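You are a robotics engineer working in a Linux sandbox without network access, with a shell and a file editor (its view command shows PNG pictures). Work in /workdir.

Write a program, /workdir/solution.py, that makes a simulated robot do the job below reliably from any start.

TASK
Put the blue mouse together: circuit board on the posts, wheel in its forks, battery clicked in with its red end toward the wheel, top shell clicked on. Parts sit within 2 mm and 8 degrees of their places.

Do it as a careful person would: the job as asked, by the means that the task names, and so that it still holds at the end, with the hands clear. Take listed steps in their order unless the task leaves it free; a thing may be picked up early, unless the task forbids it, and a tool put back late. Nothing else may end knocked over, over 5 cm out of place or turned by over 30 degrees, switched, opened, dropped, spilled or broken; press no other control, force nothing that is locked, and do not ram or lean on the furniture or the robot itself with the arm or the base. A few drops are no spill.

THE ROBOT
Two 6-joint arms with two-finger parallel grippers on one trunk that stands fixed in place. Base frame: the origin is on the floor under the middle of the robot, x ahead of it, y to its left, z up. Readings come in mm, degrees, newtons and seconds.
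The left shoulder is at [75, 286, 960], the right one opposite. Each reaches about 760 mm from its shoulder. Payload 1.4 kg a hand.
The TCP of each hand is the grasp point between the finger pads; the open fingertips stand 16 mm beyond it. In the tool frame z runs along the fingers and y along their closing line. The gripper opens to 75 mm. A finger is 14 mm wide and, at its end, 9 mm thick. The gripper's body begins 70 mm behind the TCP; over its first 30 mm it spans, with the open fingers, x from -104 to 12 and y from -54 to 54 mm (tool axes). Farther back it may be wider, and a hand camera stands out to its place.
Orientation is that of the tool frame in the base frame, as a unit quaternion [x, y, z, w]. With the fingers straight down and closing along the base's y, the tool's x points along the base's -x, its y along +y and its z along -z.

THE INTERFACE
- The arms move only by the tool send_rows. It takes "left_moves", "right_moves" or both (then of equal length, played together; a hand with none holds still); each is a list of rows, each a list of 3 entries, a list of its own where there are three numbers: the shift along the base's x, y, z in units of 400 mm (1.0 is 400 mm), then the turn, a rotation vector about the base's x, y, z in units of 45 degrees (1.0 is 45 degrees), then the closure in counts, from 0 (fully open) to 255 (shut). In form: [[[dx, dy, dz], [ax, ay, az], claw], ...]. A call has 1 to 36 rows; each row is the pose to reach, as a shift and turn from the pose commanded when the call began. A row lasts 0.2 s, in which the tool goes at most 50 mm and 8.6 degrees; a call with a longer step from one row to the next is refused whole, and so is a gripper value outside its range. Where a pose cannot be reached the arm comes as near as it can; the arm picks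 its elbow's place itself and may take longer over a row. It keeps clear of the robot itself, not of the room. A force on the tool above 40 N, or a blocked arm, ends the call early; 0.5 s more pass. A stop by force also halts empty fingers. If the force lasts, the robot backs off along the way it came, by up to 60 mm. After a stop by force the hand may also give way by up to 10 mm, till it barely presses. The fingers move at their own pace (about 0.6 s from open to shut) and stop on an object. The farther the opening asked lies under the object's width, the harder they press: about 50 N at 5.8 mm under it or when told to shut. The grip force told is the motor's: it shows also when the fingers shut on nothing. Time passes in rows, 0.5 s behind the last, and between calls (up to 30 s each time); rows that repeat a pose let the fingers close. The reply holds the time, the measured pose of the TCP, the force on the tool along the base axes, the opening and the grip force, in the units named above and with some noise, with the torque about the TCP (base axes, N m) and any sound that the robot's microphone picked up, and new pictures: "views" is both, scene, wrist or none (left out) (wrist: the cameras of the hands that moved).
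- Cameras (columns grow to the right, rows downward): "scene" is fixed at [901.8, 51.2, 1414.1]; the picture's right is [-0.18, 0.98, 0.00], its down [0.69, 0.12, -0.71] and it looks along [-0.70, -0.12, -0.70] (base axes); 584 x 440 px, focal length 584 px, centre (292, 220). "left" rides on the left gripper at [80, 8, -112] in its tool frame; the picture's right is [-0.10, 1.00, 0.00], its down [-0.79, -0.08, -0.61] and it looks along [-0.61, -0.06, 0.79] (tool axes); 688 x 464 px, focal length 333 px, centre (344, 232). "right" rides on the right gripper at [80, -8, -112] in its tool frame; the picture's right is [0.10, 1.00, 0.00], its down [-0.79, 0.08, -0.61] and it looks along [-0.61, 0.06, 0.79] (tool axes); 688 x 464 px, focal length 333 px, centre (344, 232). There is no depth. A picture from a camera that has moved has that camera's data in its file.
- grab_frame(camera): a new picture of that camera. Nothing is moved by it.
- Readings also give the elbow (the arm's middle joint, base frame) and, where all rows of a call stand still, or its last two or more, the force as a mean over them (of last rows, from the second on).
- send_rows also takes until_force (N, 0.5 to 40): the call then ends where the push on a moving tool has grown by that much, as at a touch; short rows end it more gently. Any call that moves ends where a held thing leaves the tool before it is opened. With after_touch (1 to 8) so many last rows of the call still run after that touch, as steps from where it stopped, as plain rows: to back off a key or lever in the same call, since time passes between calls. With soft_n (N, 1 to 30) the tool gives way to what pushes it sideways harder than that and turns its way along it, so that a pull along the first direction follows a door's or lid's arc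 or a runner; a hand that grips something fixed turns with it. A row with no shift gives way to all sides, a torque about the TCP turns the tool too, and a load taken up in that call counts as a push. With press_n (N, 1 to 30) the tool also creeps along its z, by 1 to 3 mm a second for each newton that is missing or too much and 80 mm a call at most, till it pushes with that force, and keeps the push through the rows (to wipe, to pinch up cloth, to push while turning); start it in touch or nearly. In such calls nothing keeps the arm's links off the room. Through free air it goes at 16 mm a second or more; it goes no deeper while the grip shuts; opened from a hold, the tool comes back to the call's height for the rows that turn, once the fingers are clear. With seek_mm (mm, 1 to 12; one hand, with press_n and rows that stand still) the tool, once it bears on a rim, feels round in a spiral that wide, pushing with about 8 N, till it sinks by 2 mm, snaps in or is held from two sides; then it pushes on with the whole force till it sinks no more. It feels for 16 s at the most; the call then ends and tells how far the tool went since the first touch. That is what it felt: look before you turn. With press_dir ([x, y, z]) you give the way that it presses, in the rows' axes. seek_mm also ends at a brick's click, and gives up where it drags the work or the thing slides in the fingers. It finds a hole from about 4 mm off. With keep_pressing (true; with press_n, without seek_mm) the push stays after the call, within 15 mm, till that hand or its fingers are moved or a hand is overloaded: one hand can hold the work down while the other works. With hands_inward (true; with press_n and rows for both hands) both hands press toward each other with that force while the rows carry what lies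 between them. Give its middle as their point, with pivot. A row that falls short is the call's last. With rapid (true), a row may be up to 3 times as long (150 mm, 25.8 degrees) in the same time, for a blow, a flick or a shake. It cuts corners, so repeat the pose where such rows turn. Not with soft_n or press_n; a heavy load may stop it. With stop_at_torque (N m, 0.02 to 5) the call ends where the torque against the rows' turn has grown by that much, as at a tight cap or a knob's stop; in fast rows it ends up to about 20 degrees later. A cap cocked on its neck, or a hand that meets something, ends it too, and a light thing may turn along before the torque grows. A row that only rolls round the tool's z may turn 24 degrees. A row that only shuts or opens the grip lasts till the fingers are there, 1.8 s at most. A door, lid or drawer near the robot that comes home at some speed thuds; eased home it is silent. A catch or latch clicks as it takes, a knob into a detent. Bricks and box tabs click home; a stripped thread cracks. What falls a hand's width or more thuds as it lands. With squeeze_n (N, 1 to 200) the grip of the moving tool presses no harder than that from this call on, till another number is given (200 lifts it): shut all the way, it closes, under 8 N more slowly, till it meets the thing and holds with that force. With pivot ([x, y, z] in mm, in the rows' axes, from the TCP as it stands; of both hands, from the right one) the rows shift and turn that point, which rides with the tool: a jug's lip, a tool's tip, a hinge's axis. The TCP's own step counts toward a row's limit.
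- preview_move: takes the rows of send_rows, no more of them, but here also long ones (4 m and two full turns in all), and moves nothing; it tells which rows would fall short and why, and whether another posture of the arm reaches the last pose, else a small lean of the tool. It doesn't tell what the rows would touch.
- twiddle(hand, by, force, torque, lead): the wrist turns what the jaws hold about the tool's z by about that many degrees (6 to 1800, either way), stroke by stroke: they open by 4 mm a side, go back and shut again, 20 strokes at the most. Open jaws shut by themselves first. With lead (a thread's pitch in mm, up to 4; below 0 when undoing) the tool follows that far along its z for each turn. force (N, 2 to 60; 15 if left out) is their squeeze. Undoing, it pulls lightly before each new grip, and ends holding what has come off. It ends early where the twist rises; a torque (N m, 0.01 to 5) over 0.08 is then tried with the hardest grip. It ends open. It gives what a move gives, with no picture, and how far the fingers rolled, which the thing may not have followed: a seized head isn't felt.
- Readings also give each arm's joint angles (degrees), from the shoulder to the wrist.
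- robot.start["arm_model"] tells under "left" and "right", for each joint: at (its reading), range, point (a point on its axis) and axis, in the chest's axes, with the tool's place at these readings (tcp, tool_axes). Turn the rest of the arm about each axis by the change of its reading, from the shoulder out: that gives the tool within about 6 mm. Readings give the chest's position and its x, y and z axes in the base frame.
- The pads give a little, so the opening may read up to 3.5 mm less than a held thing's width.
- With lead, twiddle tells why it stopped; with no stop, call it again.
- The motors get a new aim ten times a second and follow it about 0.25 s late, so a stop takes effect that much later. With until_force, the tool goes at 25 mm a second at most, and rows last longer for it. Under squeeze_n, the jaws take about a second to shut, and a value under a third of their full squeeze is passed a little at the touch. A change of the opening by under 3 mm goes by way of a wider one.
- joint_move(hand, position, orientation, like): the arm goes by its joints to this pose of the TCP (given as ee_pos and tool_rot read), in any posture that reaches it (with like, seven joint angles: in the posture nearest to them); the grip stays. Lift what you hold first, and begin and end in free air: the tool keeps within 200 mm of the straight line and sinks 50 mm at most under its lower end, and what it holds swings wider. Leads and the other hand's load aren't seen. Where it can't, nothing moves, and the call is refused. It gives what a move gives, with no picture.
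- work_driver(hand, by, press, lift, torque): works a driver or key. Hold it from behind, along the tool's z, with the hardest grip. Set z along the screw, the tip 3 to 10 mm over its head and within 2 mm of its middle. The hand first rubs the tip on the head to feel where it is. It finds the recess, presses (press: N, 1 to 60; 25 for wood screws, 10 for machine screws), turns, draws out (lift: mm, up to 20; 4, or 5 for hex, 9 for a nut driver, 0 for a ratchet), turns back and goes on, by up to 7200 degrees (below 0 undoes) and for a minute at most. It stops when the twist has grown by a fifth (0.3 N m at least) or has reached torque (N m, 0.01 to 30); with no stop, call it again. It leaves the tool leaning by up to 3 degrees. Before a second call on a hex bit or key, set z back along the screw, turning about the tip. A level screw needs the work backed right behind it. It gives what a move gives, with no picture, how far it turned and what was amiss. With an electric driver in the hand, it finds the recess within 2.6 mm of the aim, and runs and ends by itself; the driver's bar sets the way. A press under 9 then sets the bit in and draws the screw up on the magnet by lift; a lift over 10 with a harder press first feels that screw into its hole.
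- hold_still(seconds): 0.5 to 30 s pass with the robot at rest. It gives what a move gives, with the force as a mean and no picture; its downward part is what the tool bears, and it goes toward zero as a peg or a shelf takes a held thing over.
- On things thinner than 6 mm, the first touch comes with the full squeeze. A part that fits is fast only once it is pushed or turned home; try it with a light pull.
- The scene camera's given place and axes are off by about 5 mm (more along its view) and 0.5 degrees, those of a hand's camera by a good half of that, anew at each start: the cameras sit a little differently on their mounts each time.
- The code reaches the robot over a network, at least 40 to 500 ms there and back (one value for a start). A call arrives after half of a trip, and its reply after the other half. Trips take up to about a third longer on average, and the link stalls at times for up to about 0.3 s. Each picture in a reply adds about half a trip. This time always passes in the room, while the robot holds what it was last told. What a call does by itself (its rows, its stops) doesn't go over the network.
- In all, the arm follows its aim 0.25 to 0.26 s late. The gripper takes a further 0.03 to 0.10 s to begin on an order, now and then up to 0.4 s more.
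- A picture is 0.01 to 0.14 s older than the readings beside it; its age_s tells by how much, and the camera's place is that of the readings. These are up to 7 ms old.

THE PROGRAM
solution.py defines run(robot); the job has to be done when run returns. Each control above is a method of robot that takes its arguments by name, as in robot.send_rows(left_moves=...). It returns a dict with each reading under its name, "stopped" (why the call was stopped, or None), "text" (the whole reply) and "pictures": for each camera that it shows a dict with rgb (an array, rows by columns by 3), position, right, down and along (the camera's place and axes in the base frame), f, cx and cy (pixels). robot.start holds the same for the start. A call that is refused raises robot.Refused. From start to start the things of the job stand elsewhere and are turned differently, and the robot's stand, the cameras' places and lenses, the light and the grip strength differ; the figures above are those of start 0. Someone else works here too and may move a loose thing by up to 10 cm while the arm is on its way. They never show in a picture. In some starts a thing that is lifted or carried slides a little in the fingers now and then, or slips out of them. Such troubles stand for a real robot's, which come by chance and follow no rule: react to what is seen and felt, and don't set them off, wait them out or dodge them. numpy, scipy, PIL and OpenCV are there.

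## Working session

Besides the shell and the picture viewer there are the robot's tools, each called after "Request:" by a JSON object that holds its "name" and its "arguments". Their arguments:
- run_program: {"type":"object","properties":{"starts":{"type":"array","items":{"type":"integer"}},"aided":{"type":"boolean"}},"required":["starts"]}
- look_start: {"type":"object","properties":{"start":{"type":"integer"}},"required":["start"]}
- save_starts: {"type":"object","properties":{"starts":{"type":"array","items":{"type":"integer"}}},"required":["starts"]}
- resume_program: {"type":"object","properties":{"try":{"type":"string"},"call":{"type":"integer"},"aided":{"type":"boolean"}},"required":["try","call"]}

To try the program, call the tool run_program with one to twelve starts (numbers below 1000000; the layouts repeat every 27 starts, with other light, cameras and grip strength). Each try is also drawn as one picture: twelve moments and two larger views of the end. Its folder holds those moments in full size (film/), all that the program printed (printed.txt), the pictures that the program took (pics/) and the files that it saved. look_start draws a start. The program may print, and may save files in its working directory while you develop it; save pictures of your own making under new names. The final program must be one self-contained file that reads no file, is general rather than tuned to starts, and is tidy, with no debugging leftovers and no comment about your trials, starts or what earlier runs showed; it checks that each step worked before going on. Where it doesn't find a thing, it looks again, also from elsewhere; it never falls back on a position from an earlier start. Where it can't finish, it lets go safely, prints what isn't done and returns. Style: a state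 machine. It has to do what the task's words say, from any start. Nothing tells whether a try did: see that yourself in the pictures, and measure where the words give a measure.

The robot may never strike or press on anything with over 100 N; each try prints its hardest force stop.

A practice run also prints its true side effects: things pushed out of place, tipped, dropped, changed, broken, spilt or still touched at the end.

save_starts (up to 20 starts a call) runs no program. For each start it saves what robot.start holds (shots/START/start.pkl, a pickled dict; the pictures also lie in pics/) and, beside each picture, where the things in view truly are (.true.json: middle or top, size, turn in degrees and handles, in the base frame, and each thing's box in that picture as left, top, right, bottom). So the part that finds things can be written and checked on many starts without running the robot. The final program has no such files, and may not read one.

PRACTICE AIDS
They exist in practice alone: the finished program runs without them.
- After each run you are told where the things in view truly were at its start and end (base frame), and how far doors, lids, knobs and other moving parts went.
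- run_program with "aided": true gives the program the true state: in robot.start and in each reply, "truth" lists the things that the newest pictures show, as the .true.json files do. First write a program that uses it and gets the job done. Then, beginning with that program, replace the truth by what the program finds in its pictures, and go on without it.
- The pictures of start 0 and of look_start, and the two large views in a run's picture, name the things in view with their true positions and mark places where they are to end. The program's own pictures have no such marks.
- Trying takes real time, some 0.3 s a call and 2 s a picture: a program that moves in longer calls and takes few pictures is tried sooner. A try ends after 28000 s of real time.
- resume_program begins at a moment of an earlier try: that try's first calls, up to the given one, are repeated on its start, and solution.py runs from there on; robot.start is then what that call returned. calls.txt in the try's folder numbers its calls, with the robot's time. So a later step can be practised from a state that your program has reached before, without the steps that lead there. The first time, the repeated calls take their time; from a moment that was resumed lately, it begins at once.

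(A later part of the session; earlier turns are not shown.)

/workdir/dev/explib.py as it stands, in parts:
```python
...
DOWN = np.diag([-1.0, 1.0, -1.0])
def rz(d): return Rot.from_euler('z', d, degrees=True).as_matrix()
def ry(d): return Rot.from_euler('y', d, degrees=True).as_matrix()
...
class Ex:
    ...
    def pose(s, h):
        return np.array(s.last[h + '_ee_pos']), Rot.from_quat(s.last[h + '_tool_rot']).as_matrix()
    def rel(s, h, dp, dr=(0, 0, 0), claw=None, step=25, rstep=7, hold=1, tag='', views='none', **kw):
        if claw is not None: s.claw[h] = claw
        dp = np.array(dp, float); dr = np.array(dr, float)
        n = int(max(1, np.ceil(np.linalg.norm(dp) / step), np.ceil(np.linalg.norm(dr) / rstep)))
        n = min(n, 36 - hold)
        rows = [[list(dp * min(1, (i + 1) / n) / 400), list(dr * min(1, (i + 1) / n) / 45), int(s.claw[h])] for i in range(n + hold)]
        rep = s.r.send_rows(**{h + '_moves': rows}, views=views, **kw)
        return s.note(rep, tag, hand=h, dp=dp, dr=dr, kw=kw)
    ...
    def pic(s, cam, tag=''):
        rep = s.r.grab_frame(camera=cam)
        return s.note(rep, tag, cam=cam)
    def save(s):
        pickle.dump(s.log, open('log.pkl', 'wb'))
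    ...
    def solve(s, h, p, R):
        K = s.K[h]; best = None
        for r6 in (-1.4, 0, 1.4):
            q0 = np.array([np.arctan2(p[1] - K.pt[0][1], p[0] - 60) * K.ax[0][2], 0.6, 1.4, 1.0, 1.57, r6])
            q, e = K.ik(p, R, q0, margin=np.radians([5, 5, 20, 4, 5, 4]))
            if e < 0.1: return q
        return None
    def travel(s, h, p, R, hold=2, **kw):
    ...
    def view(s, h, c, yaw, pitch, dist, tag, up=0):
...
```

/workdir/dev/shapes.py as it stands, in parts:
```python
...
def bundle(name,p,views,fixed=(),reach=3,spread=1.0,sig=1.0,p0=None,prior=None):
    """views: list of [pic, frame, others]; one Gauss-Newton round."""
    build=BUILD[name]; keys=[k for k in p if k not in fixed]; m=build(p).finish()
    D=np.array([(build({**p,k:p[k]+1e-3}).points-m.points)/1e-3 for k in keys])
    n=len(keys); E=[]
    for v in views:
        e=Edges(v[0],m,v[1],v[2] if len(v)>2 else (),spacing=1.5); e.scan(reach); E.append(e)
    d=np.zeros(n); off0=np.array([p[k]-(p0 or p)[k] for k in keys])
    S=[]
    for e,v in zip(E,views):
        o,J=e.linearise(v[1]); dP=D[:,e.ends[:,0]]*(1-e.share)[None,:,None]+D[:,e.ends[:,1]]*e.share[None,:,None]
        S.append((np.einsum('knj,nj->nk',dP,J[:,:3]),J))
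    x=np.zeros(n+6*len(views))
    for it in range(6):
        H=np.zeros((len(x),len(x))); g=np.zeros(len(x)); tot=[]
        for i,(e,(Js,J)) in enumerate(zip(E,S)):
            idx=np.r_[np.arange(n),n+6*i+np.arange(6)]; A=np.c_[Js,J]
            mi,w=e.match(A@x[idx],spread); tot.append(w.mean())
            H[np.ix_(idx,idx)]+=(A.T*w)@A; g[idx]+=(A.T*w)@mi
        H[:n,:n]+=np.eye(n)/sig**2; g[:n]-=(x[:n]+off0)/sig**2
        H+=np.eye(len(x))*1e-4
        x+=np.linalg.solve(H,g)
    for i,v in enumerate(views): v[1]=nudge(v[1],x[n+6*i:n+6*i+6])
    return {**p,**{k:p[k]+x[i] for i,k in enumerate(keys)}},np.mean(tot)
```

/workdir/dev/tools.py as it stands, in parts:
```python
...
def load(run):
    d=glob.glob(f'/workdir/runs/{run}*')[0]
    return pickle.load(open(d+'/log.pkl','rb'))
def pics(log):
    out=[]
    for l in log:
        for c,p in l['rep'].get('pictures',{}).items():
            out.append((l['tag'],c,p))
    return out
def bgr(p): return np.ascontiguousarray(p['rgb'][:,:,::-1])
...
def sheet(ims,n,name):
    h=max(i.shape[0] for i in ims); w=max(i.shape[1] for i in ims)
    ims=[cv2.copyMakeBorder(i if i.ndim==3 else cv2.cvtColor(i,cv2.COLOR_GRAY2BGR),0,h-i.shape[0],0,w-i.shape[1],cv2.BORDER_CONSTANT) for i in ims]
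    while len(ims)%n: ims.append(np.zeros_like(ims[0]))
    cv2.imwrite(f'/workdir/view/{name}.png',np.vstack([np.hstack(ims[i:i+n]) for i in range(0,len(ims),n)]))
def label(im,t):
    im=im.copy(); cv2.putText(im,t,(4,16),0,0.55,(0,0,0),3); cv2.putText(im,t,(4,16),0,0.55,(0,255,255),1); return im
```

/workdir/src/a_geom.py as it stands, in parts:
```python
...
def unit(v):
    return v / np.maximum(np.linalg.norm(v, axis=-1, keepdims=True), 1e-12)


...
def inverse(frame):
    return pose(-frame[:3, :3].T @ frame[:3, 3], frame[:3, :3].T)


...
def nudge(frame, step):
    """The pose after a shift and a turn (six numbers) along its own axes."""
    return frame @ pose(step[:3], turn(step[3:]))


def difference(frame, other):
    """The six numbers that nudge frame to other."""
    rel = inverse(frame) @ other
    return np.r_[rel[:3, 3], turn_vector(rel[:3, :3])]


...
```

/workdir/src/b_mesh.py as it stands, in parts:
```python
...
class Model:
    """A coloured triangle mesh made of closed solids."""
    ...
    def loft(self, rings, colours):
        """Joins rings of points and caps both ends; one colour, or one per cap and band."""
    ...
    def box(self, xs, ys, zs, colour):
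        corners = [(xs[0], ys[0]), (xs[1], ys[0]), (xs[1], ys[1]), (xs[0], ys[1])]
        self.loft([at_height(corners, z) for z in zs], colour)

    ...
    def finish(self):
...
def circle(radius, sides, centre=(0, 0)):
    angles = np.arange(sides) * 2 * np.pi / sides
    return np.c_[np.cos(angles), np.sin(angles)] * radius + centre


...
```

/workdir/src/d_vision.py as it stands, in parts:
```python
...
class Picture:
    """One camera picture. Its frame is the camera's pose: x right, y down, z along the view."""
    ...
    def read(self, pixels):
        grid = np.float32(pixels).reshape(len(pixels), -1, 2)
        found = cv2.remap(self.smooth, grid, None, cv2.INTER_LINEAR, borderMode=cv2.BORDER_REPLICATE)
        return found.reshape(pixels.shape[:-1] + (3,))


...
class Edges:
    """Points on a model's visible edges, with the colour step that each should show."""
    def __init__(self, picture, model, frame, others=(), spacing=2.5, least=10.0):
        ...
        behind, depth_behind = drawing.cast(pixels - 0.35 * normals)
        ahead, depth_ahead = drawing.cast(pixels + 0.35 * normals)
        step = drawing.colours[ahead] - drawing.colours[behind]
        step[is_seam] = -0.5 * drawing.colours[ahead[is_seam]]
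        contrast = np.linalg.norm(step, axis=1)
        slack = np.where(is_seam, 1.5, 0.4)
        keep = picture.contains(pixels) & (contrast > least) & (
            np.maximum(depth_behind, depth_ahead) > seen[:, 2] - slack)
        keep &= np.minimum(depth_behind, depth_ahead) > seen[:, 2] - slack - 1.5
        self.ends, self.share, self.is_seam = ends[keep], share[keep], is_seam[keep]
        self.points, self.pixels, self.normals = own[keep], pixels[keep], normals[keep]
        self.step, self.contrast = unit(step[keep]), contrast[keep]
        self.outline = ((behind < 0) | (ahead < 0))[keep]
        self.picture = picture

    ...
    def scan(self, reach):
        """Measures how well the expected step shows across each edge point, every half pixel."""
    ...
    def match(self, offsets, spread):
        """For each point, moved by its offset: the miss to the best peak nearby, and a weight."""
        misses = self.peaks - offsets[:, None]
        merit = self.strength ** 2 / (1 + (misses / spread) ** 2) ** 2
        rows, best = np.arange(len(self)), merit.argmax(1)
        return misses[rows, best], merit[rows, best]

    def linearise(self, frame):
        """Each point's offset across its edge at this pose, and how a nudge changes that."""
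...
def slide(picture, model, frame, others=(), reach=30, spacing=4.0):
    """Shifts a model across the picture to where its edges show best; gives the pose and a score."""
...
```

View /workdir/view/w.png

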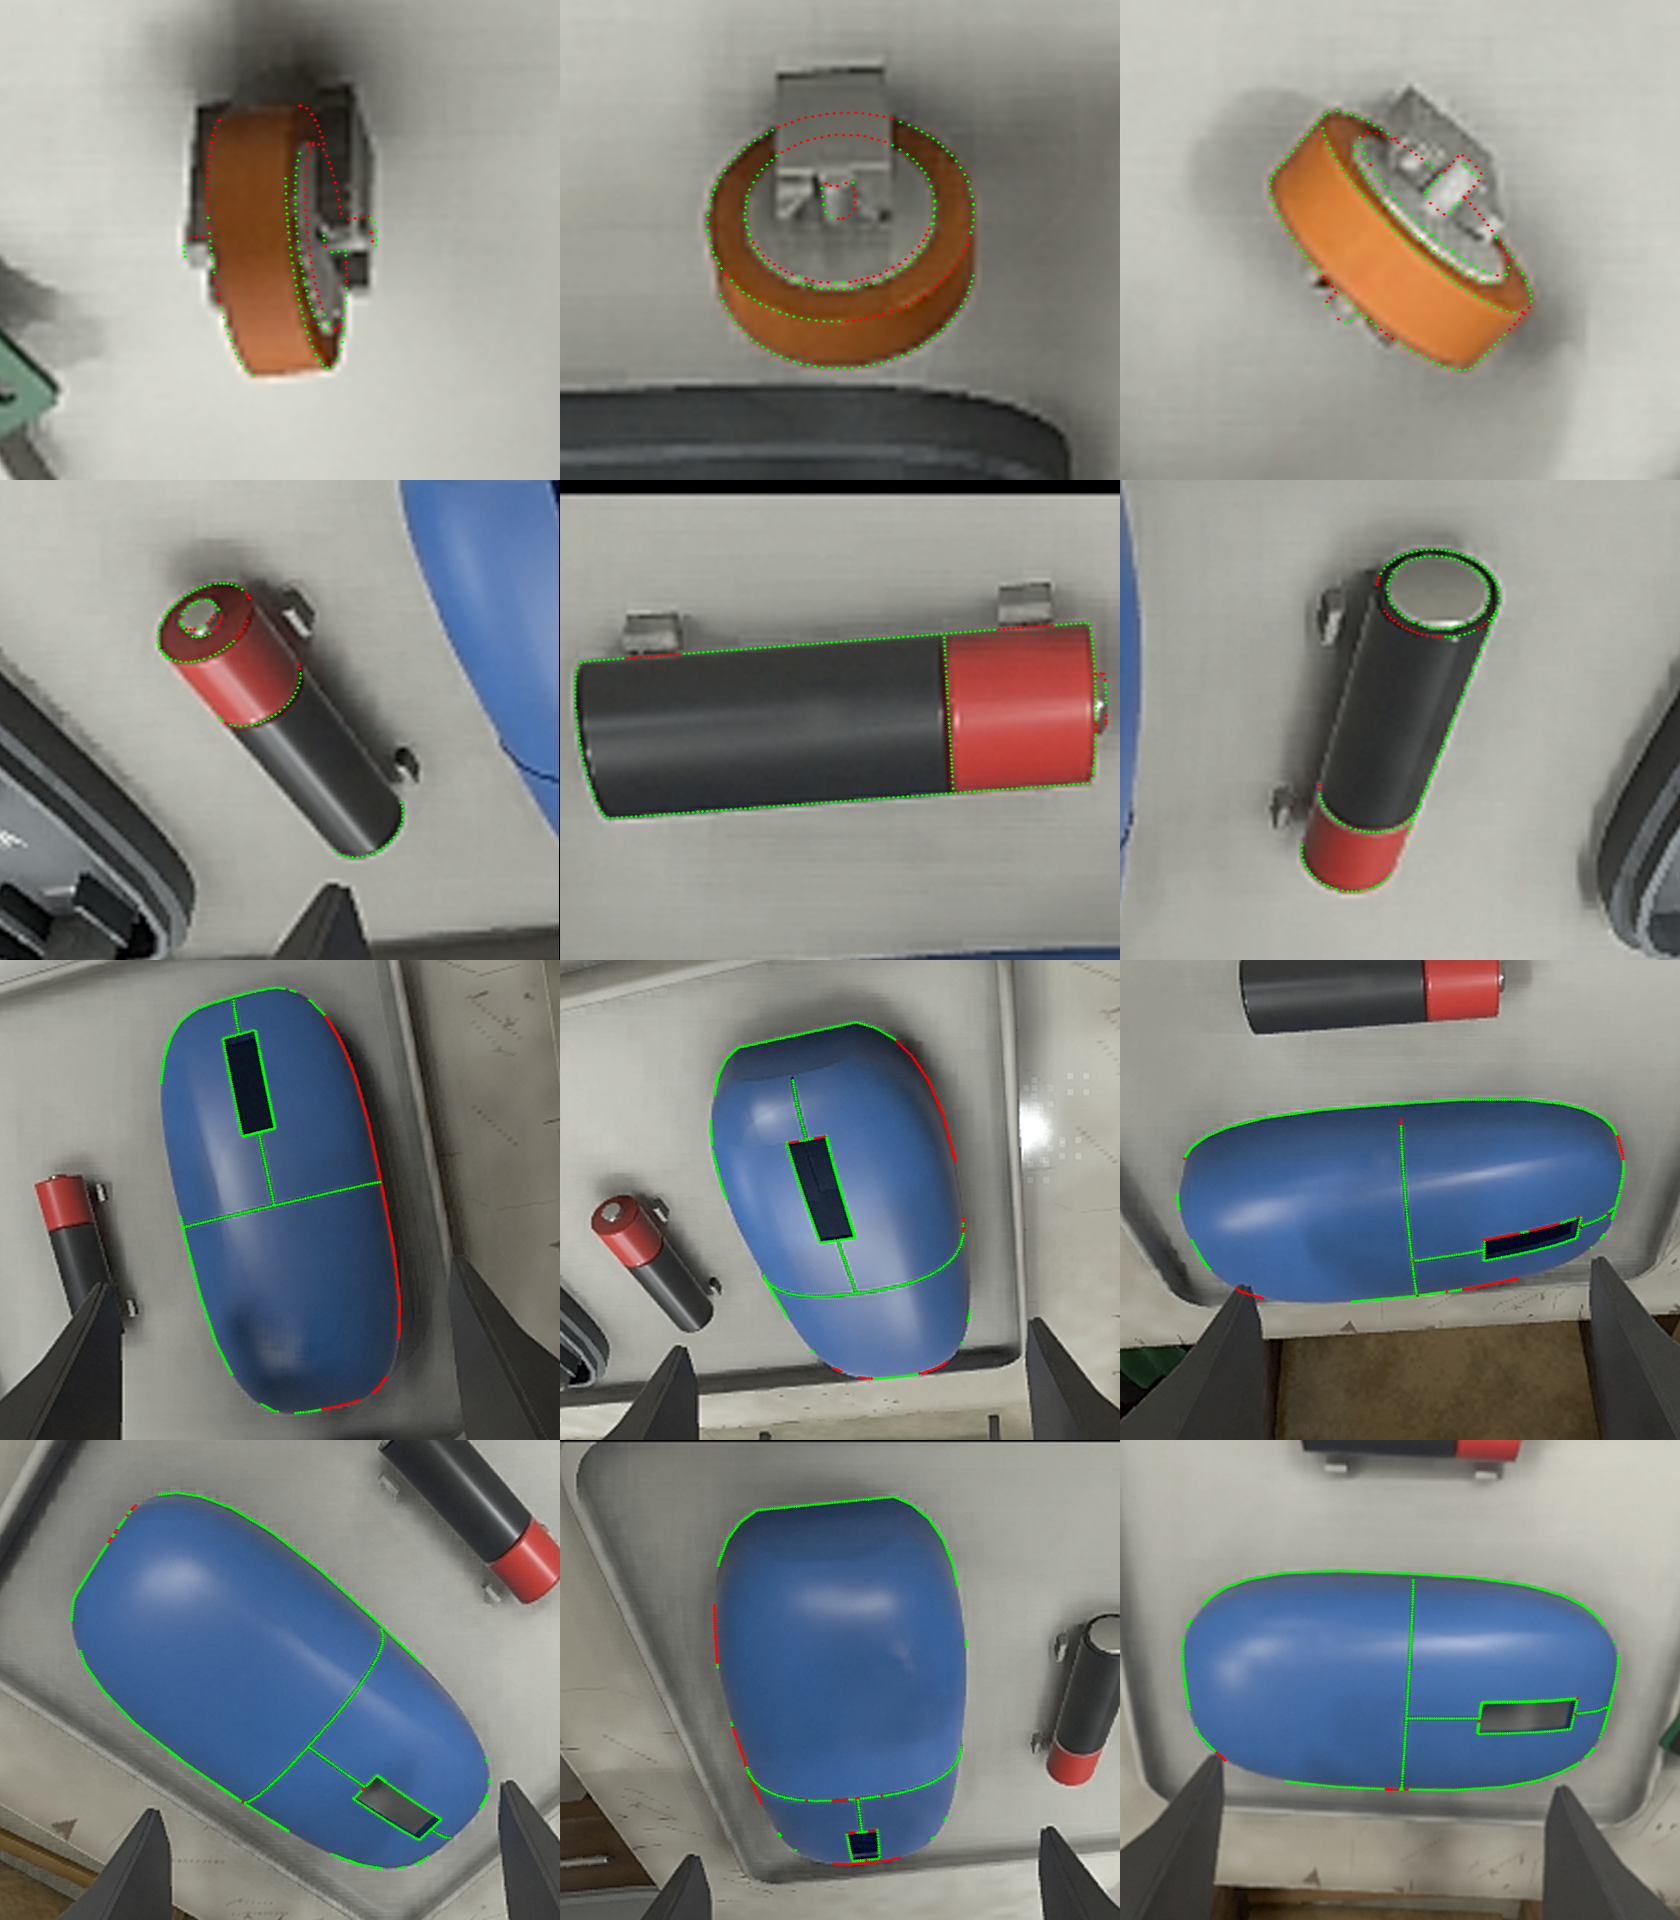

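```bash
cd /workdir; cat > dev/ex3.py <<'EOF'
def run(robot):
    e = Ex(robot)
    try:
        e.travel('right', [260, -300, 980], DOWN)
        h = 'left'
        for yaw in [-110, -70, -25, 20, 60]:
            for pitch, up in ([(20, 15), (-25, 12)] if yaw in (-110, -25, 60) else [(-10, 15)]):
                e.view(h, [253, 133, 769], yaw, pitch, 110, 'board', up)
        e.travel(h, [300, 100, 860], rz(-45) @ DOWN)
        for c in (0, 60, 120, 180, 220, 255):
            e.rel(h, [0, 0, 0], claw=c, hold=4); e.pic(h, f'fingerL_{c}'); print(c, e.last['left_opening'], e.last['left_grasp_force'])
        e.claw[h] = 170
        for roll in (0, 45, 90, -90):
            R = rz(-42) @ DOWN @ ry(-50) @ rz(roll)
            print(e.travel(h, [400, 0, 860], R, hold=4) is not None, e.pose(h), e.last['left_joint angles'])
            e.view('right', [395, 5, 865], 48, 0, 165, f'other{roll}', 22)
        e.travel(h, [260, 300, 980], DOWN)
        h = 'right'
        e.travel(h, [300, 60, 860], rz(45) @ DOWN)
        for c in (0, 60, 120, 180, 220, 255):
            e.rel(h, [0, 0, 0], claw=c, hold=4); e.pic(h, f'fingerR_{c}'); print(c, e.last['right_opening'], e.last['right_grasp_force'])
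    finally:
        e.save()
EOF
cat dev/kin.py dev/explib.py dev/ex3.py > solution.py
```

```text
(no output)
```

Request:
{"name": "run_program", "arguments": {"starts": [24]}}

```text
start 24: the program ran to its end; ended at 90 s after 61 calls; force stops 0; side effects: none; picture: runs/006_start24/film.png
truly, at the start (base frame, mm): mouse circuit board middle [253.0, 133.0, 769.0], turned -29.0 degrees; orange scroll wheel middle [350.0, 53.0, 777.0], turned -45.0 degrees; mouse battery middle [425.0, -72.0, 771.0], turned -45.0 degrees; blue top shell middle [470.0, -117.0, 778.0], turned -45.0 degrees; yellow screwdriver middle [271.0, 269.0, 766.0], turned 129.0 degrees; 6 mm case screw middle [426.0, 167.0, 767.0], turned 163.0 degrees; 6 mm case screw middle [432.0, 152.0, 767.0], turned -123.0 degrees; 6 mm case screw middle [433.0, 162.0, 768.0], turned 48.0 degrees; 6 mm case screw middle [436.0, 145.0, 767.0], turned 129.0 degrees; 8 mm case screw middle [446.0, 144.0, 772.0], turned 153.0 degrees; 6 mm case screw middle [431.0, 177.0, 767.0], turned 51.0 degrees; 8 mm case screw middle [445.0, 133.0, 768.0], turned 166.0 degrees; 8 mm case screw middle [456.0, 140.0, 773.0], turned -108.0 degrees; 6 mm case screw middle [442.0, 139.0, 768.0], turned -98.0 degrees; 6 mm case screw middle [445.0, 150.0, 767.0], turned -33.0 degrees; screw tub middle [464.0, 156.0, 787.0], turned -45.0 degrees
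truly, at the end (base frame, mm): mouse circuit board middle [274.0, 204.0, 769.0], turned -29.0 degrees; orange scroll wheel middle [350.0, 53.0, 777.0], turned -45.0 degrees; mouse battery middle [425.0, -72.0, 771.0], turned -45.0 degrees; blue top shell middle [470.0, -117.0, 778.0], turned -45.0 degrees; mouse bottom shell middle [375.0, -21.0, 772.0], turned -45.0 degrees; shallow service tray middle [378.0, -25.0, 770.0], turned -45.0 degrees; 8 mm case screw middle [445.0, 133.0, 768.0], turned 166.0 degrees; 8 mm case screw middle [446.0, 144.0, 772.0], turned 153.0 degrees; 6 mm case screw middle [433.0, 162.0, 768.0], turned 48.0 degrees; 6 mm case screw middle [445.0, 150.0, 767.0], turned -33.0 degrees; 8 mm case screw middle [456.0, 140.0, 773.0], turned -108.0 degrees; 8 mm case screw middle [452.0, 136.0, 768.0], turned -75.0 degrees; 8 mm case screw middle [452.0, 139.0, 767.0], turned -160.0 degrees; 5 mm case screw middle [463.0, 120.0, 769.0], turned 160.0 degrees; 6 mm case screw middle [439.0, 164.0, 767.0], turned 2.0 degrees; 8 mm case screw middle [458.0, 143.0, 772.0], turned -133.0 degrees
truly, parts that move: bench drawer slides from 0 (shut) to 300 (open) mm: 0 at the start, 0 to 0 on the way, 0 at the end
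skip board 60 -25
0 75.2 0.0
60 56.8 0.0
120 40.3 0.0
180 22.1 0.1
220 10.0 0.1
255 0.0 40.3
True (array([ 4.017e+02, -8.000e-01,  8.638e+02]), array([[-0.47377285,  0.67058699,  0.57083481],
       [ 0.43138337,  0.74182483, -0.5134241 ],
       [-0.76775496,  0.00300225, -0.64073654]])) [41.2, 18.4, 0.0, 124.6, -13.1, 89.4, -0.7]
skip other0 48 0
True (array([ 4.000e+02, -7.000e-01,  8.593e+02]), array([[ 0.12779369,  0.81245014,  0.56885283],
       [ 0.82599978,  0.23029691, -0.51447808],
       [-0.54899284,  0.53561937, -0.64165314]])) [46.4, 19.0, 0.0, 127.7, -16.9, 93.3, -41.6]
skip other45 48 0
True (array([399.5,   0. , 858.8]), array([[ 0.66552866,  0.47652915,  0.57444892],
       [ 0.74632033, -0.43396604, -0.50465775],
       [ 0.0088072 ,  0.76458711, -0.64446023]])) [49.2, 20.2, 0.0, 133.9, -23.7, 96.0, -85.6]
skip other90 48 0
True (array([4.006e+02, 4.000e-01, 8.592e+02]), array([[-6.70103093e-01, -4.76108125e-01,  5.69458426e-01],
       [-7.42268041e-01,  4.29819835e-01, -5.14094412e-01],
       [ 5.55111512e-17, -7.67187045e-01, -6.41423446e-01]])) [33.4, 20.3, 0.0, 133.6, -23.8, 83.3, 84.4]
skip other-90 48 0
0 75.1 0.0
60 57.1 0.0
120 39.8 0.0
180 22.2 0.0
220 9.7 0.0
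255 0.1 40.5
```

```bash
cd /workdir; cat > dev/ex4.py <<'EOF'
def run(robot):
    e = Ex(robot)
    try:
        e.travel('right', [260, -300, 980], DOWN)
        h = 'left'
        e.claw[h] = 170
        for roll in (0, 45, 90, -90):
            R = rz(-52) @ DOWN @ ry(-55) @ rz(roll)
            print(e.travel(h, [310, -5, 850], R, hold=4) is not None, e.pose(h), e.last['left_joint angles'])
            e.view('right', [300, 10, 858], 38, 0, 165, f'other{roll}', 22)
        e.travel('right', [260, -300, 980], DOWN)
        for yaw in [-110, -70, -25, 20, 60]:
            for pitch, up in ([(20, 15), (-25, 12)] if yaw in (-110, -25, 60) else [(-10, 15)]):
                e.view(h, [378, -103, 769] if 0 else [235, 188, 769], yaw, pitch, 110, 'board', up)
    finally:
        e.save()
EOF
cat dev/kin.py dev/explib.py dev/ex4.py > solution.py; cd dev; python3 -c "
from tools import *
P=pics(load('006'))
ims=[label(bgr(p),t) for t,c,p in P if t in ('board_-110_20','board_-25_20','fingerL_0','fingerL_180','fingerL_255','fingerR_220')]
sheet([cv2.resize(i,None,fx=.85,fy=.85) for i in ims],3,'w')
"
```

```text
(no output)
```

Request:
{"name": "run_program", "arguments": {"starts": [5]}}

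```text
start 5: the program ran to its end; ended at 79 s after 47 calls; force stops 1, the hardest at 48 N; side effects: none; picture: runs/007_start5/film.png
truly, at the start (base frame, mm): mouse circuit board middle [235.0, 188.0, 769.0], turned 88.0 degrees; orange scroll wheel middle [315.0, 89.0, 777.0], turned -45.0 degrees; mouse battery middle [390.0, -36.0, 771.0], turned -45.0 degrees; blue top shell middle [435.0, -81.0, 778.0], turned -45.0 degrees; 6 mm case screw middle [382.0, 212.0, 767.0], turned 114.0 degrees; 8 mm case screw middle [382.0, 193.0, 769.0], turned -135.0 degrees; 6 mm case screw middle [391.0, 202.0, 767.0], turned 163.0 degrees; 6 mm case screw middle [395.0, 212.0, 767.0], turned 51.0 degrees; 6 mm case screw middle [397.0, 187.0, 767.0], turned -123.0 degrees; 6 mm case screw middle [398.0, 197.0, 768.0], turned 48.0 degrees; 6 mm case screw middle [403.0, 199.0, 767.0], turned 2.0 degrees; screw tub middle [429.0, 191.0, 787.0], turned -45.0 degrees; 8 mm case screw middle [411.0, 179.0, 772.0], turned 153.0 degrees; 6 mm case screw middle [410.0, 217.0, 767.0], turned -83.0 degrees; 6 mm case screw middle [400.0, 181.0, 767.0], turned 129.0 degrees; 6 mm case screw middle [394.0, 171.0, 767.0], turned -145.0 degrees
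truly, at the end (base frame, mm): mouse circuit board middle [235.0, 188.0, 769.0], turned 88.0 degrees; orange scroll wheel middle [315.0, 89.0, 777.0], turned -45.0 degrees; mouse battery middle [390.0, -36.0, 771.0], turned -45.0 degrees; blue top shell middle [435.0, -81.0, 778.0], turned -45.0 degrees; yellow screwdriver middle [236.0, 304.0, 766.0], turned 129.0 degrees; smartphone middle [316.0, 325.0, 764.0], turned -55.0 degrees; mouse bottom shell middle [339.0, 14.0, 772.0], turned -45.0 degrees; shallow service tray middle [343.0, 11.0, 770.0], turned -45.0 degrees; bench drawer middle [322.0, 89.0, 661.0], slid to 0.0 (shut 0.0, open 300.0); screw tub middle [429.0, 191.0, 787.0], turned -45.0 degrees; green screwdriver middle [227.0, 457.0, 771.0], turned 43.0 degrees; eraser middle [318.0, 414.0, 764.0], turned -43.0 degrees; wired mouse middle [391.0, 416.0, 779.0], turned -57.0 degrees; memory stick middle [468.0, 344.0, 823.0], turned -130.0 degrees; memory stick middle [498.0, 317.0, 827.0], turned 51.0 degrees; memory stick middle [480.0, 346.0, 820.0], turned 51.0 degrees
truly, parts that move: bench drawer slides from 0 (shut) to 300 (open) mm: 0 at the start, 0 to 0 on the way, 0 at the end
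True (array([311.7,  -5.9, 852.2]), array([[-0.35377958,  0.78513324,  0.50833631],
       [ 0.44629307,  0.61932467, -0.64595623],
       [-0.82198692, -0.00165916, -0.56950394]])) [50.0, 9.6, 0.0, 144.9, -29.7, 88.6, -0.9]
True (array([308.2,  16.1, 824.2]), array([[ 0.25823973,  0.8792613 ,  0.40026468],
       [ 0.80014553,  0.03751082, -0.59863183],
       [-0.54136805,  0.47486051, -0.69385022]])) [52.2, 12.0, 0.0, 145.3, -23.2, 87.1, -44.0]
True (array([316.6, -19.8, 851. ]), array([[ 0.83654483,  0.43051856,  0.33889012],
       [ 0.52438584, -0.44986552, -0.72293879],
       [-0.15878359,  0.78247989, -0.60209052]])) [53.7, 13.7, 0.0, 147.7, -33.9, 81.0, -85.3]
True (array([285.5, -23. , 875.2]), array([[-0.21788388,  0.88412135,  0.41334738],
       [ 0.64764386,  0.44781434, -0.61645742],
       [-0.73012605,  0.13338576, -0.67016729]])) [56.2, 5.5, 0.0, 136.0, -9.4, 90.1, -10.3]
skip board -25 -25
```

View /workdir/view/w.png

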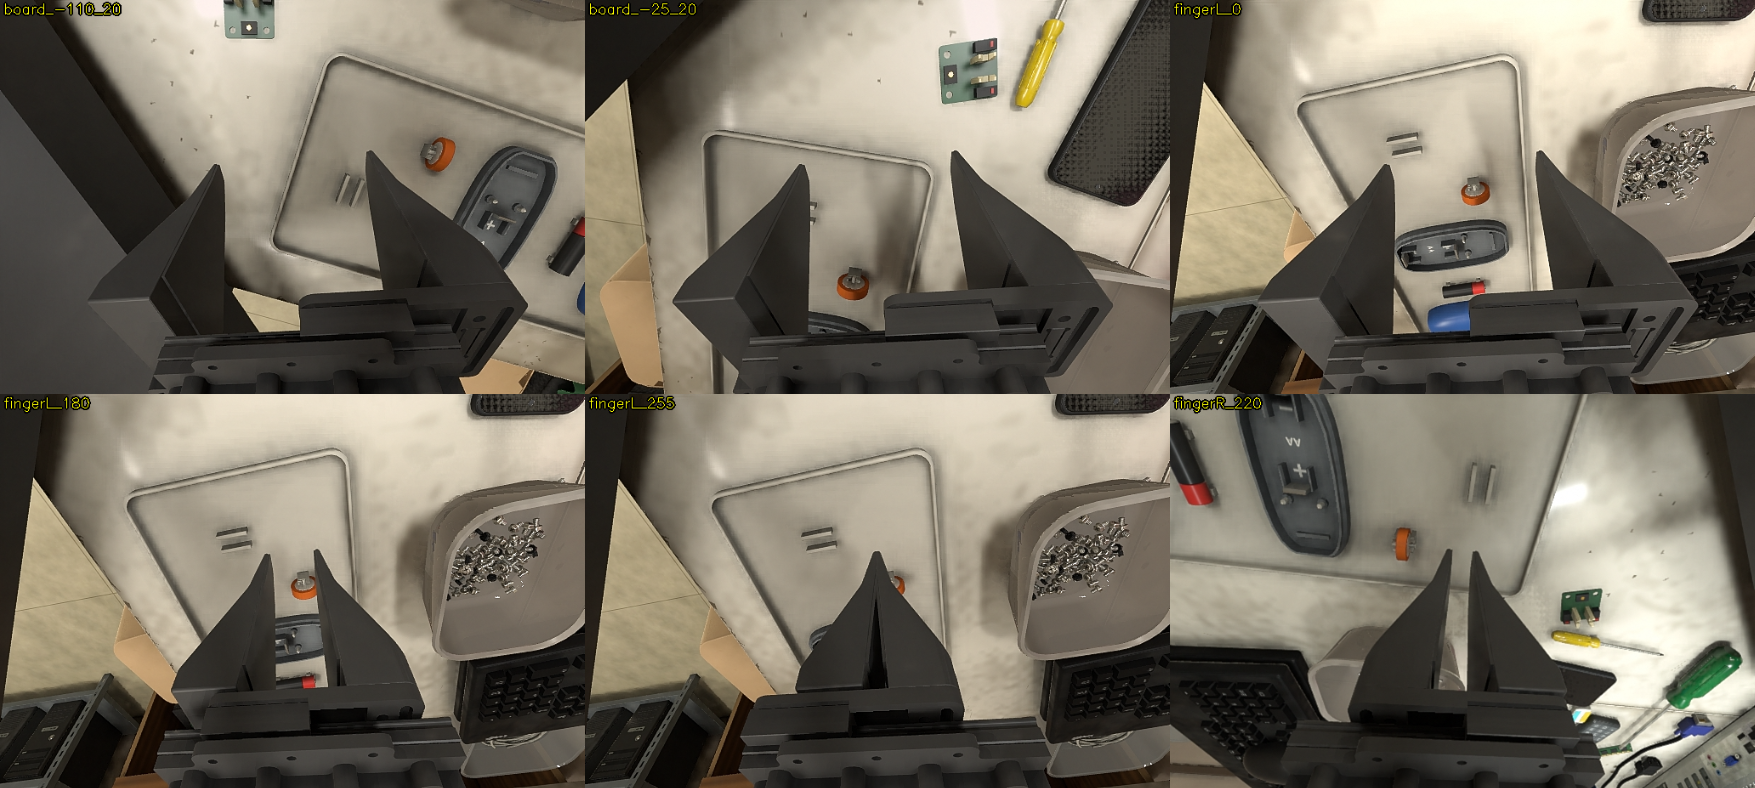

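```bash
cd /workdir/dev; python3 -c "
from tools import *
L=load('007')
for i,l in enumerate(L):
    r=l['rep']
    if r.get('stopped'): print(i,l['tag'],l.get('hand'),r['stopped'],'|',r['text'][:1500])
P=pics(L)
ims=[label(bgr(p)[0:330,140:540],t) for t,c,p in P if t.startswith('other')]
sheet([cv2.resize(i,None,fx=2,fy=2,interpolation=cv2.INTER_CUBIC) for i in ims],2,'w')
"
```

```text
15 travel left stopped in row 15 (left hand): the arm was blocked (forearm on the other arm); the commanded pose is now the measured one | time_s: 27.9
left_ee_pos: [293.7, -19.0, 877.5]
left_tool_rot: [0.515, 0.756, -0.132, 0.382]
left_contact_force: [0.7, -2.7, 2.1]
left_ft_torque: [0.23, 0.14, -0.1]
left_opening: 24.6
left_grasp_force: 0.0
left_joint angles: [56.1, 5.5, 0.0, 135.3, -8.5, 92.0, -13.4]
left_elbow: [81.4, 262.1, 1221.3]
right_ee_pos: [316.4, 41.8, 903.4]
right_tool_rot: [-0.362, 0.932, 0.02, -0.013]
right_contact_force: [-0.7, 1.1, -2.2]
right_ft_torque: [-0.06, -0.09, 0.05]
right_opening: 74.9
right_grasp_force: 0.1
right_joint angles: [51.2, 48.8, 0.0, 52.8, 78.4, 87.3, 8.7]
right_elbow: [196.3, -129.0, 1133.5]
left joints allow a turn about the tool's z of: [0.0, -30.0]
the left forearm leant on something, up to 67 N
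chest position: [-0.1, 0.2, 959.8]
chest axes: [[1.0, 0.0, 0.0], [0.0, 1.0, 0.0], [0.0, 0.0, 1.0]]
hardest press of base, trunk or arm so far: 65 N
stops so far: 1
stopped in row 15 (left hand): the arm was blocked (forearm on the other arm); the commanded pose is now the measured one
16 travel left stopped in row 4 (left hand): the force on the tool passed its limit at 48 N (the readings are from after the stop) (forearm on the other arm); the commanded pose is now the measured one | time_s: 29.5
left_ee_pos: [285.5, -23.0, 875.2]
left_tool_rot: [0.501, 0.764, -0.158, 0.374]
left_contact_force: [0.9, -1.1, 1.4]
left_ft_torque: [0.18, 0.18, -0.15]
left_opening: 24.6
left_grasp_force: 0.1
left_joint angles: [56.2, 5.5, 0.0, 136.0, -9.4, 90.1, -10.3]
left_elbow: [81.4, 262.1, 1221.3]
left hand out of reach, approached as far as the arm can: row 4 (row 4: the arm would meet the other arm; short by 1.0 mm and 3.0 degrees)
right_ee_pos: [313.4, 44.7, 901.1]
right_tool_rot: [-0.37, 0.929, 0.022, -0.014]
right_contact_force: [-0.6, 1.3, -0.9]
right_ft_torque: [-0.11, -0.09, 0.04]
right_opening: 74.9
right_grasp_force: 0.2
right_joint angles: [51.7, 49.1, 0.0, 52.8, 78.2, 87.0, 8.2]
right_elbow: [196.7, -125.7, 1132.0]
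left joints allow a turn about the tool's z of: [0.0, -30.0]
the left forearm leant on something, up to 33 N
chest position: [-0.1, 0.2, 959.8]
chest axes: [[1.0, 0.0, 0.0], [0.0, 1.0, 0.0], [0.0, 0.0, 1.0]]
hardest press of base, trunk or arm so far: 65 N
stops so far: 2, the hardest at 48 N
stopped in row 4 (left hand): the force on the tool passed its limit at 48 N (the readings are from after the stop) (forearm on the other arm); the commanded pose is now the measured one
```

View /workdir/view/w.png

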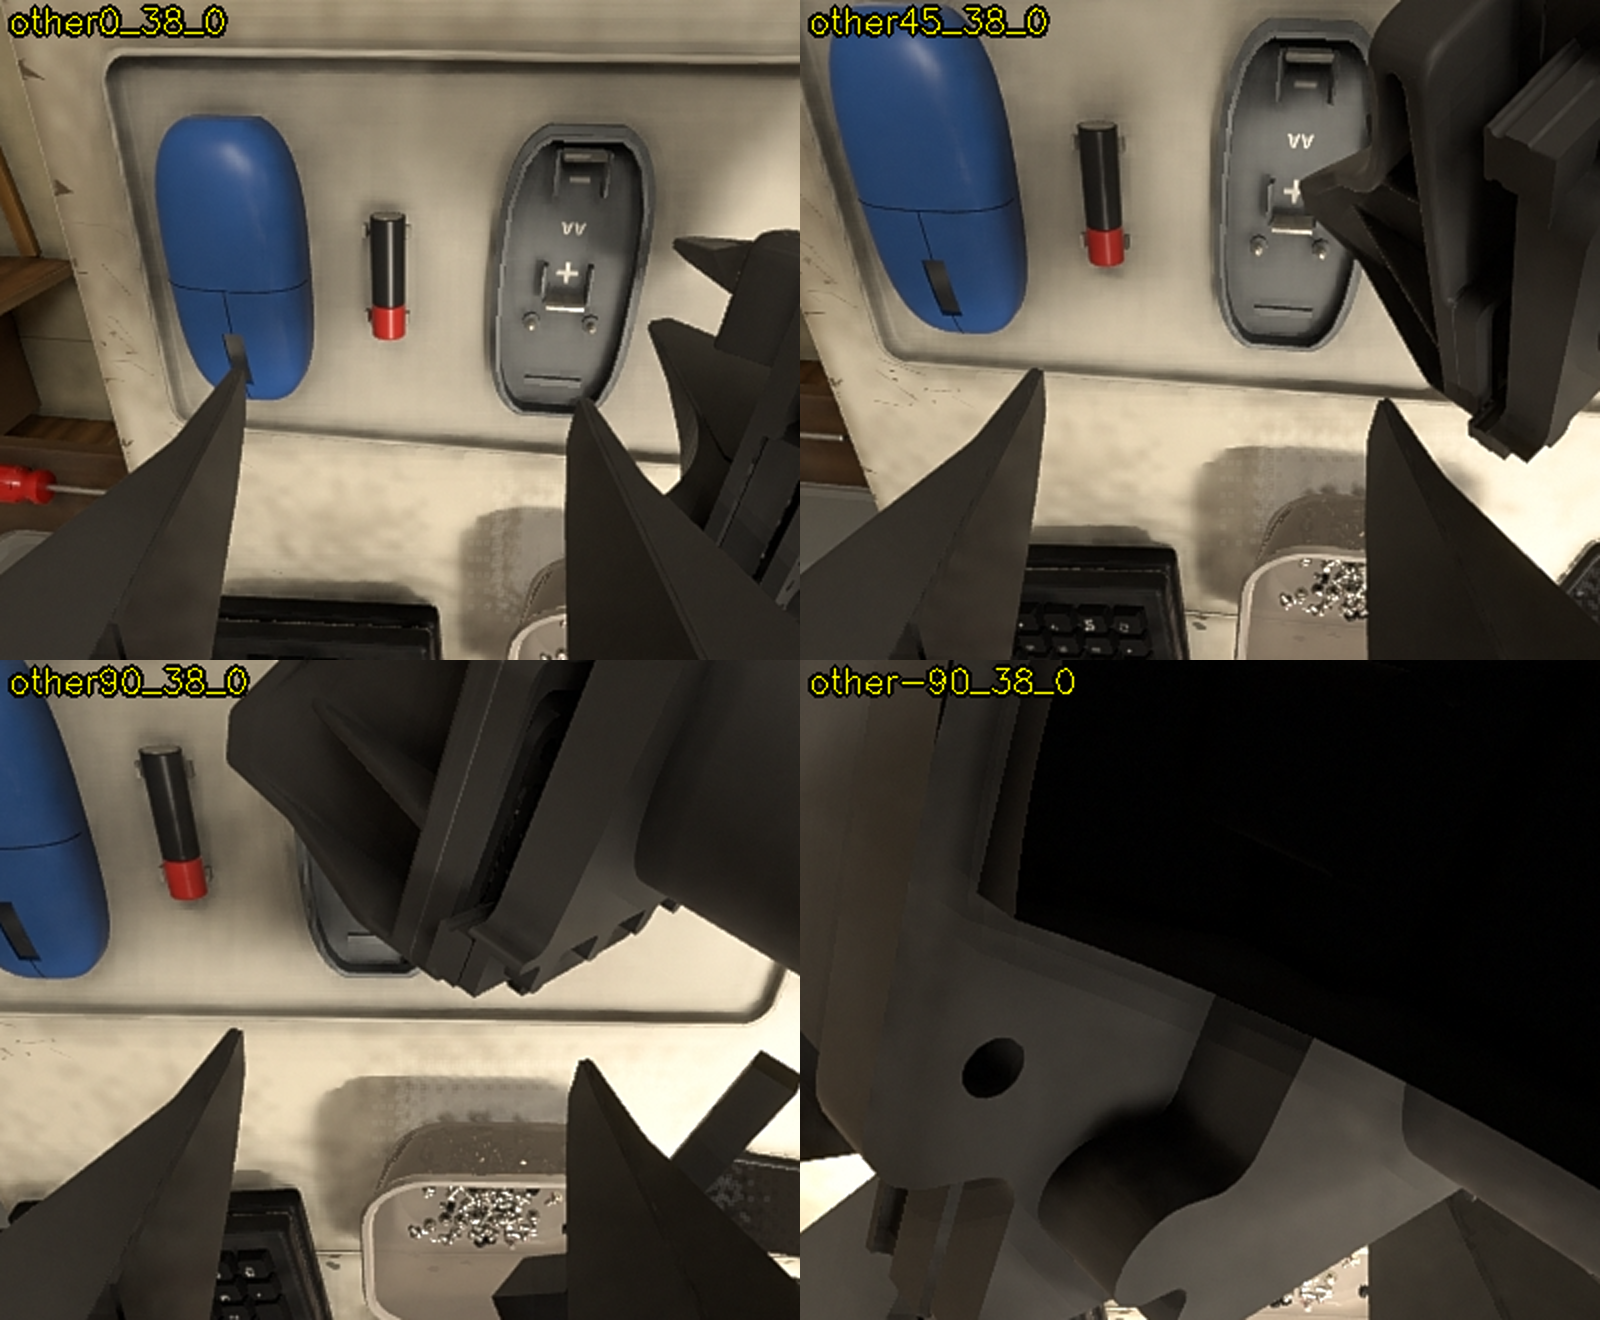

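```bash
cd /workdir/dev; python3 - <<'EOF'
s=open('../src/d_vision.py').read()
s=s.replace("""        keep &= np.minimum(depth_behind, depth_ahead) > seen[:, 2] - slack - 1.5
""","")
s=s.replace("""        self.step, self.contrast = unit(step[keep]), contrast[keep]
""","""        self.contrast, step = contrast[keep], step[keep]
        tint = step - step.mean(1, keepdims=True)
        tinted = np.clip((np.linalg.norm(tint, axis=1, keepdims=True) - 15) / 25, 0, 1) * ~self.is_seam[:, None]
        self.step = unit(step - 0.75 * tinted * (step - tint))
""")
open('../src/d_vision.py','w').write(s)
EOF
cat > fit_finger.py <<'EOF'
from tools import *
from shapes import *
FZ=[16,13,8,0,-10,-25,-45,-68]
FIN=(50,50,50)
p0={}
for i,(xa,xb,ta,tb) in enumerate([(2.5,-2.5,2,2),(3,-4.5,3.5,3),(3.3,-7,5,4),(3.7,-12,7,5),(4.3,-19,10.5,6),(5,-32,17,8),(6,-55,26,10),(8,-90,34,12)]):
    p0.update({f'xa{i}':xa,f'xb{i}':xb,f'ta{i}':ta,f'tb{i}':tb,f'g{i}':0})
def fingers(p,op):
    m=Model()
    for s in (-1,1):
        m.loft([np.array([(p[f'xa{i}'],s*(op/2+p[f'g{i}']),z),(p[f'xa{i}'],s*(op/2+p[f'ta{i}']),z),(p[f'xb{i}'],s*(op/2+p[f'tb{i}']),z),(p[f'xb{i}'],s*(op/2+p[f'g{i}']),z)]) for i,z in enumerate(FZ)],FIN)
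    m.box((-100,10),(-54,54),(-100,-70),FIN)
    return m
def mount(h):
    s=1 if h=='left' else -1
    return pose([80,8*s,-112],Rotation.from_matrix(np.array([[-.1*s,1,0],[-.79,-.08*s,-.61],[-.61,-.06*s,.79]]).T).as_matrix())
if __name__=='__main__':
    V=[]
    for run in ('006','005','004','007'):
        last=None
        for l in load(run):
            r=l['rep']
            if 'left_ee_pos' in r: last=r
            for c,pp in r.get('pictures',{}).items():
                if l['tag'].startswith('finger') or (l['tag'] in ('board_-110_20','board_-25_20','board_90_25','wheel_0_25','wheel45','wheel135','other0_38_0','board_60_20')):
                    V.append((Picture(pp),(run,c),last[c+'_opening']))
    G=sorted({v[1] for v in V}); F={g:inverse(mount(g[1])) for g in G}
    for g in G:
        v=[v for v in V if v[1]==g][0]; F[g],sc=slide(v[0],fingers(p0,v[2]).finish(),F[g],reach=20)
        d=F[g][:3,3]-inverse(mount(g[1]))[:3,3]; F[g]=pose(d)@inverse(mount(g[1]))
    p=dict(p0); keys=[k for k in p if k not in ('g0','g1','g2')]; n=len(keys)
    for it in range(14):
        reach,spread=(12,6) if it<5 else (5,2) if it<9 else (3,1)
        S=[]
        for pic,g,op in V:
            m=fingers(p,op).finish(); e=Edges(pic,m,F[g],spacing=1.5,least=40); e.scan(reach)
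            D=np.array([(fingers({**p,k:p[k]+1e-3},op).points-m.points)/1e-3 for k in keys])
            o,J=e.linearise(F[g]); dP=D[:,e.ends[:,0]]*(1-e.share)[None,:,None]+D[:,e.ends[:,1]]*e.share[None,:,None]
            S.append((e,np.c_[np.einsum('knj,nj->nk',dP,J[:,:3]),J],np.r_[np.arange(n),n+6*G.index(g)+np.arange(6)]))
        x=np.zeros(n+6*len(G)); off=np.r_[[p[k]-p0[k] for k in keys],np.concatenate([-difference(F[g],inverse(mount(g[1]))) for g in G])]
        W=np.r_[[1/(2 if k[0]!='g' else .7)**2/(1+int(k[-1])*.3)**2*(30 if k in('xa0','xa1') else 1) for k in keys],np.tile([1/2.5**2]*3+[30/.005**2]*3,len(G))]
        for j in range(5):
            H=np.diag(W); gg=-W*(x+off)
            for e,A,idx in S:
                mi,w=e.match(A@x[idx],spread); w=w*(e.points[:,2]>-67.5); H[np.ix_(idx,idx)]+=(A.T*w)@A; gg[idx]+=(A.T*w)@mi
            x+=np.linalg.solve(H,gg)
        p={**p,**{k:p[k]+x[i] for i,k in enumerate(keys)}}
        for i,g in enumerate(G): F[g]=nudge(F[g],x[n+6*i:n+6*i+6])
    for i,z in enumerate(FZ): print(z,[round(float(p[k+str(i)]),1) for k in ('xa','xb','ta','tb','g')])
    for g in G: print(g,np.round(difference(inverse(mount(g[1])),F[g])*[1,1,1,57,57,57],2))
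    pickle.dump(p,open('finger.pkl','wb'))
    ims=[]
    for i in (2,5,7,12):
        pic,g,op=V[i]; im=cv2.resize((255*(pic.rgb[:,:,::-1]/255.)**.6).astype(np.uint8),None,fx=2.4,fy=2.4,interpolation=cv2.INTER_CUBIC)
        e=Edges(pic,fingers(p,op).finish(),F[g],spacing=2,least=40)
        for u in (e.pixels+.5)*2.4-.5: cv2.circle(im,tuple(np.round(u*8).astype(int)),7,(0,255,0),-1,cv2.LINE_AA,3)
        ims.append(im[400:900,400:1280])
    sheet(ims,2,'w')
EOF
python3 fit_finger.py
```

```text
16 [3.4, -7.2, 2.7, 2.0, 0.0]
13 [3.2, -10.2, 3.5, 3.0, 0.0]
8 [3.4, -15.1, 4.2, 4.0, 0.0]
0 [3.4, -22.5, 5.7, 5.0, 0.2]
-10 [3.2, -31.5, 7.5, 6.0, 0.8]
-25 [3.7, -45.1, 13.1, 8.0, 1.7]
-45 [3.3, -60.5, 22.0, 10.0, 2.4]
-68 [10.2, -90.0, 22.7, 12.0, 3.5]
('004', 'right') [ 0.06  0.38 -0.28 -0.04 -0.    0.03]
('005', 'left') [-0.41 -1.85 -4.04 -0.28 -0.08  0.16]
('006', 'left') [ 4.98  0.51 -1.92 -0.16  0.05 -0.02]
('006', 'right') [ 6.89 -0.89 -3.89  0.11  0.03 -0.15]
('007', 'left') [ 3.83  1.28 -1.37 -0.17 -0.01  0.04]
('007', 'right') [ 1.02  0.78 -0.92 -0.01  0.02  0.01]
```

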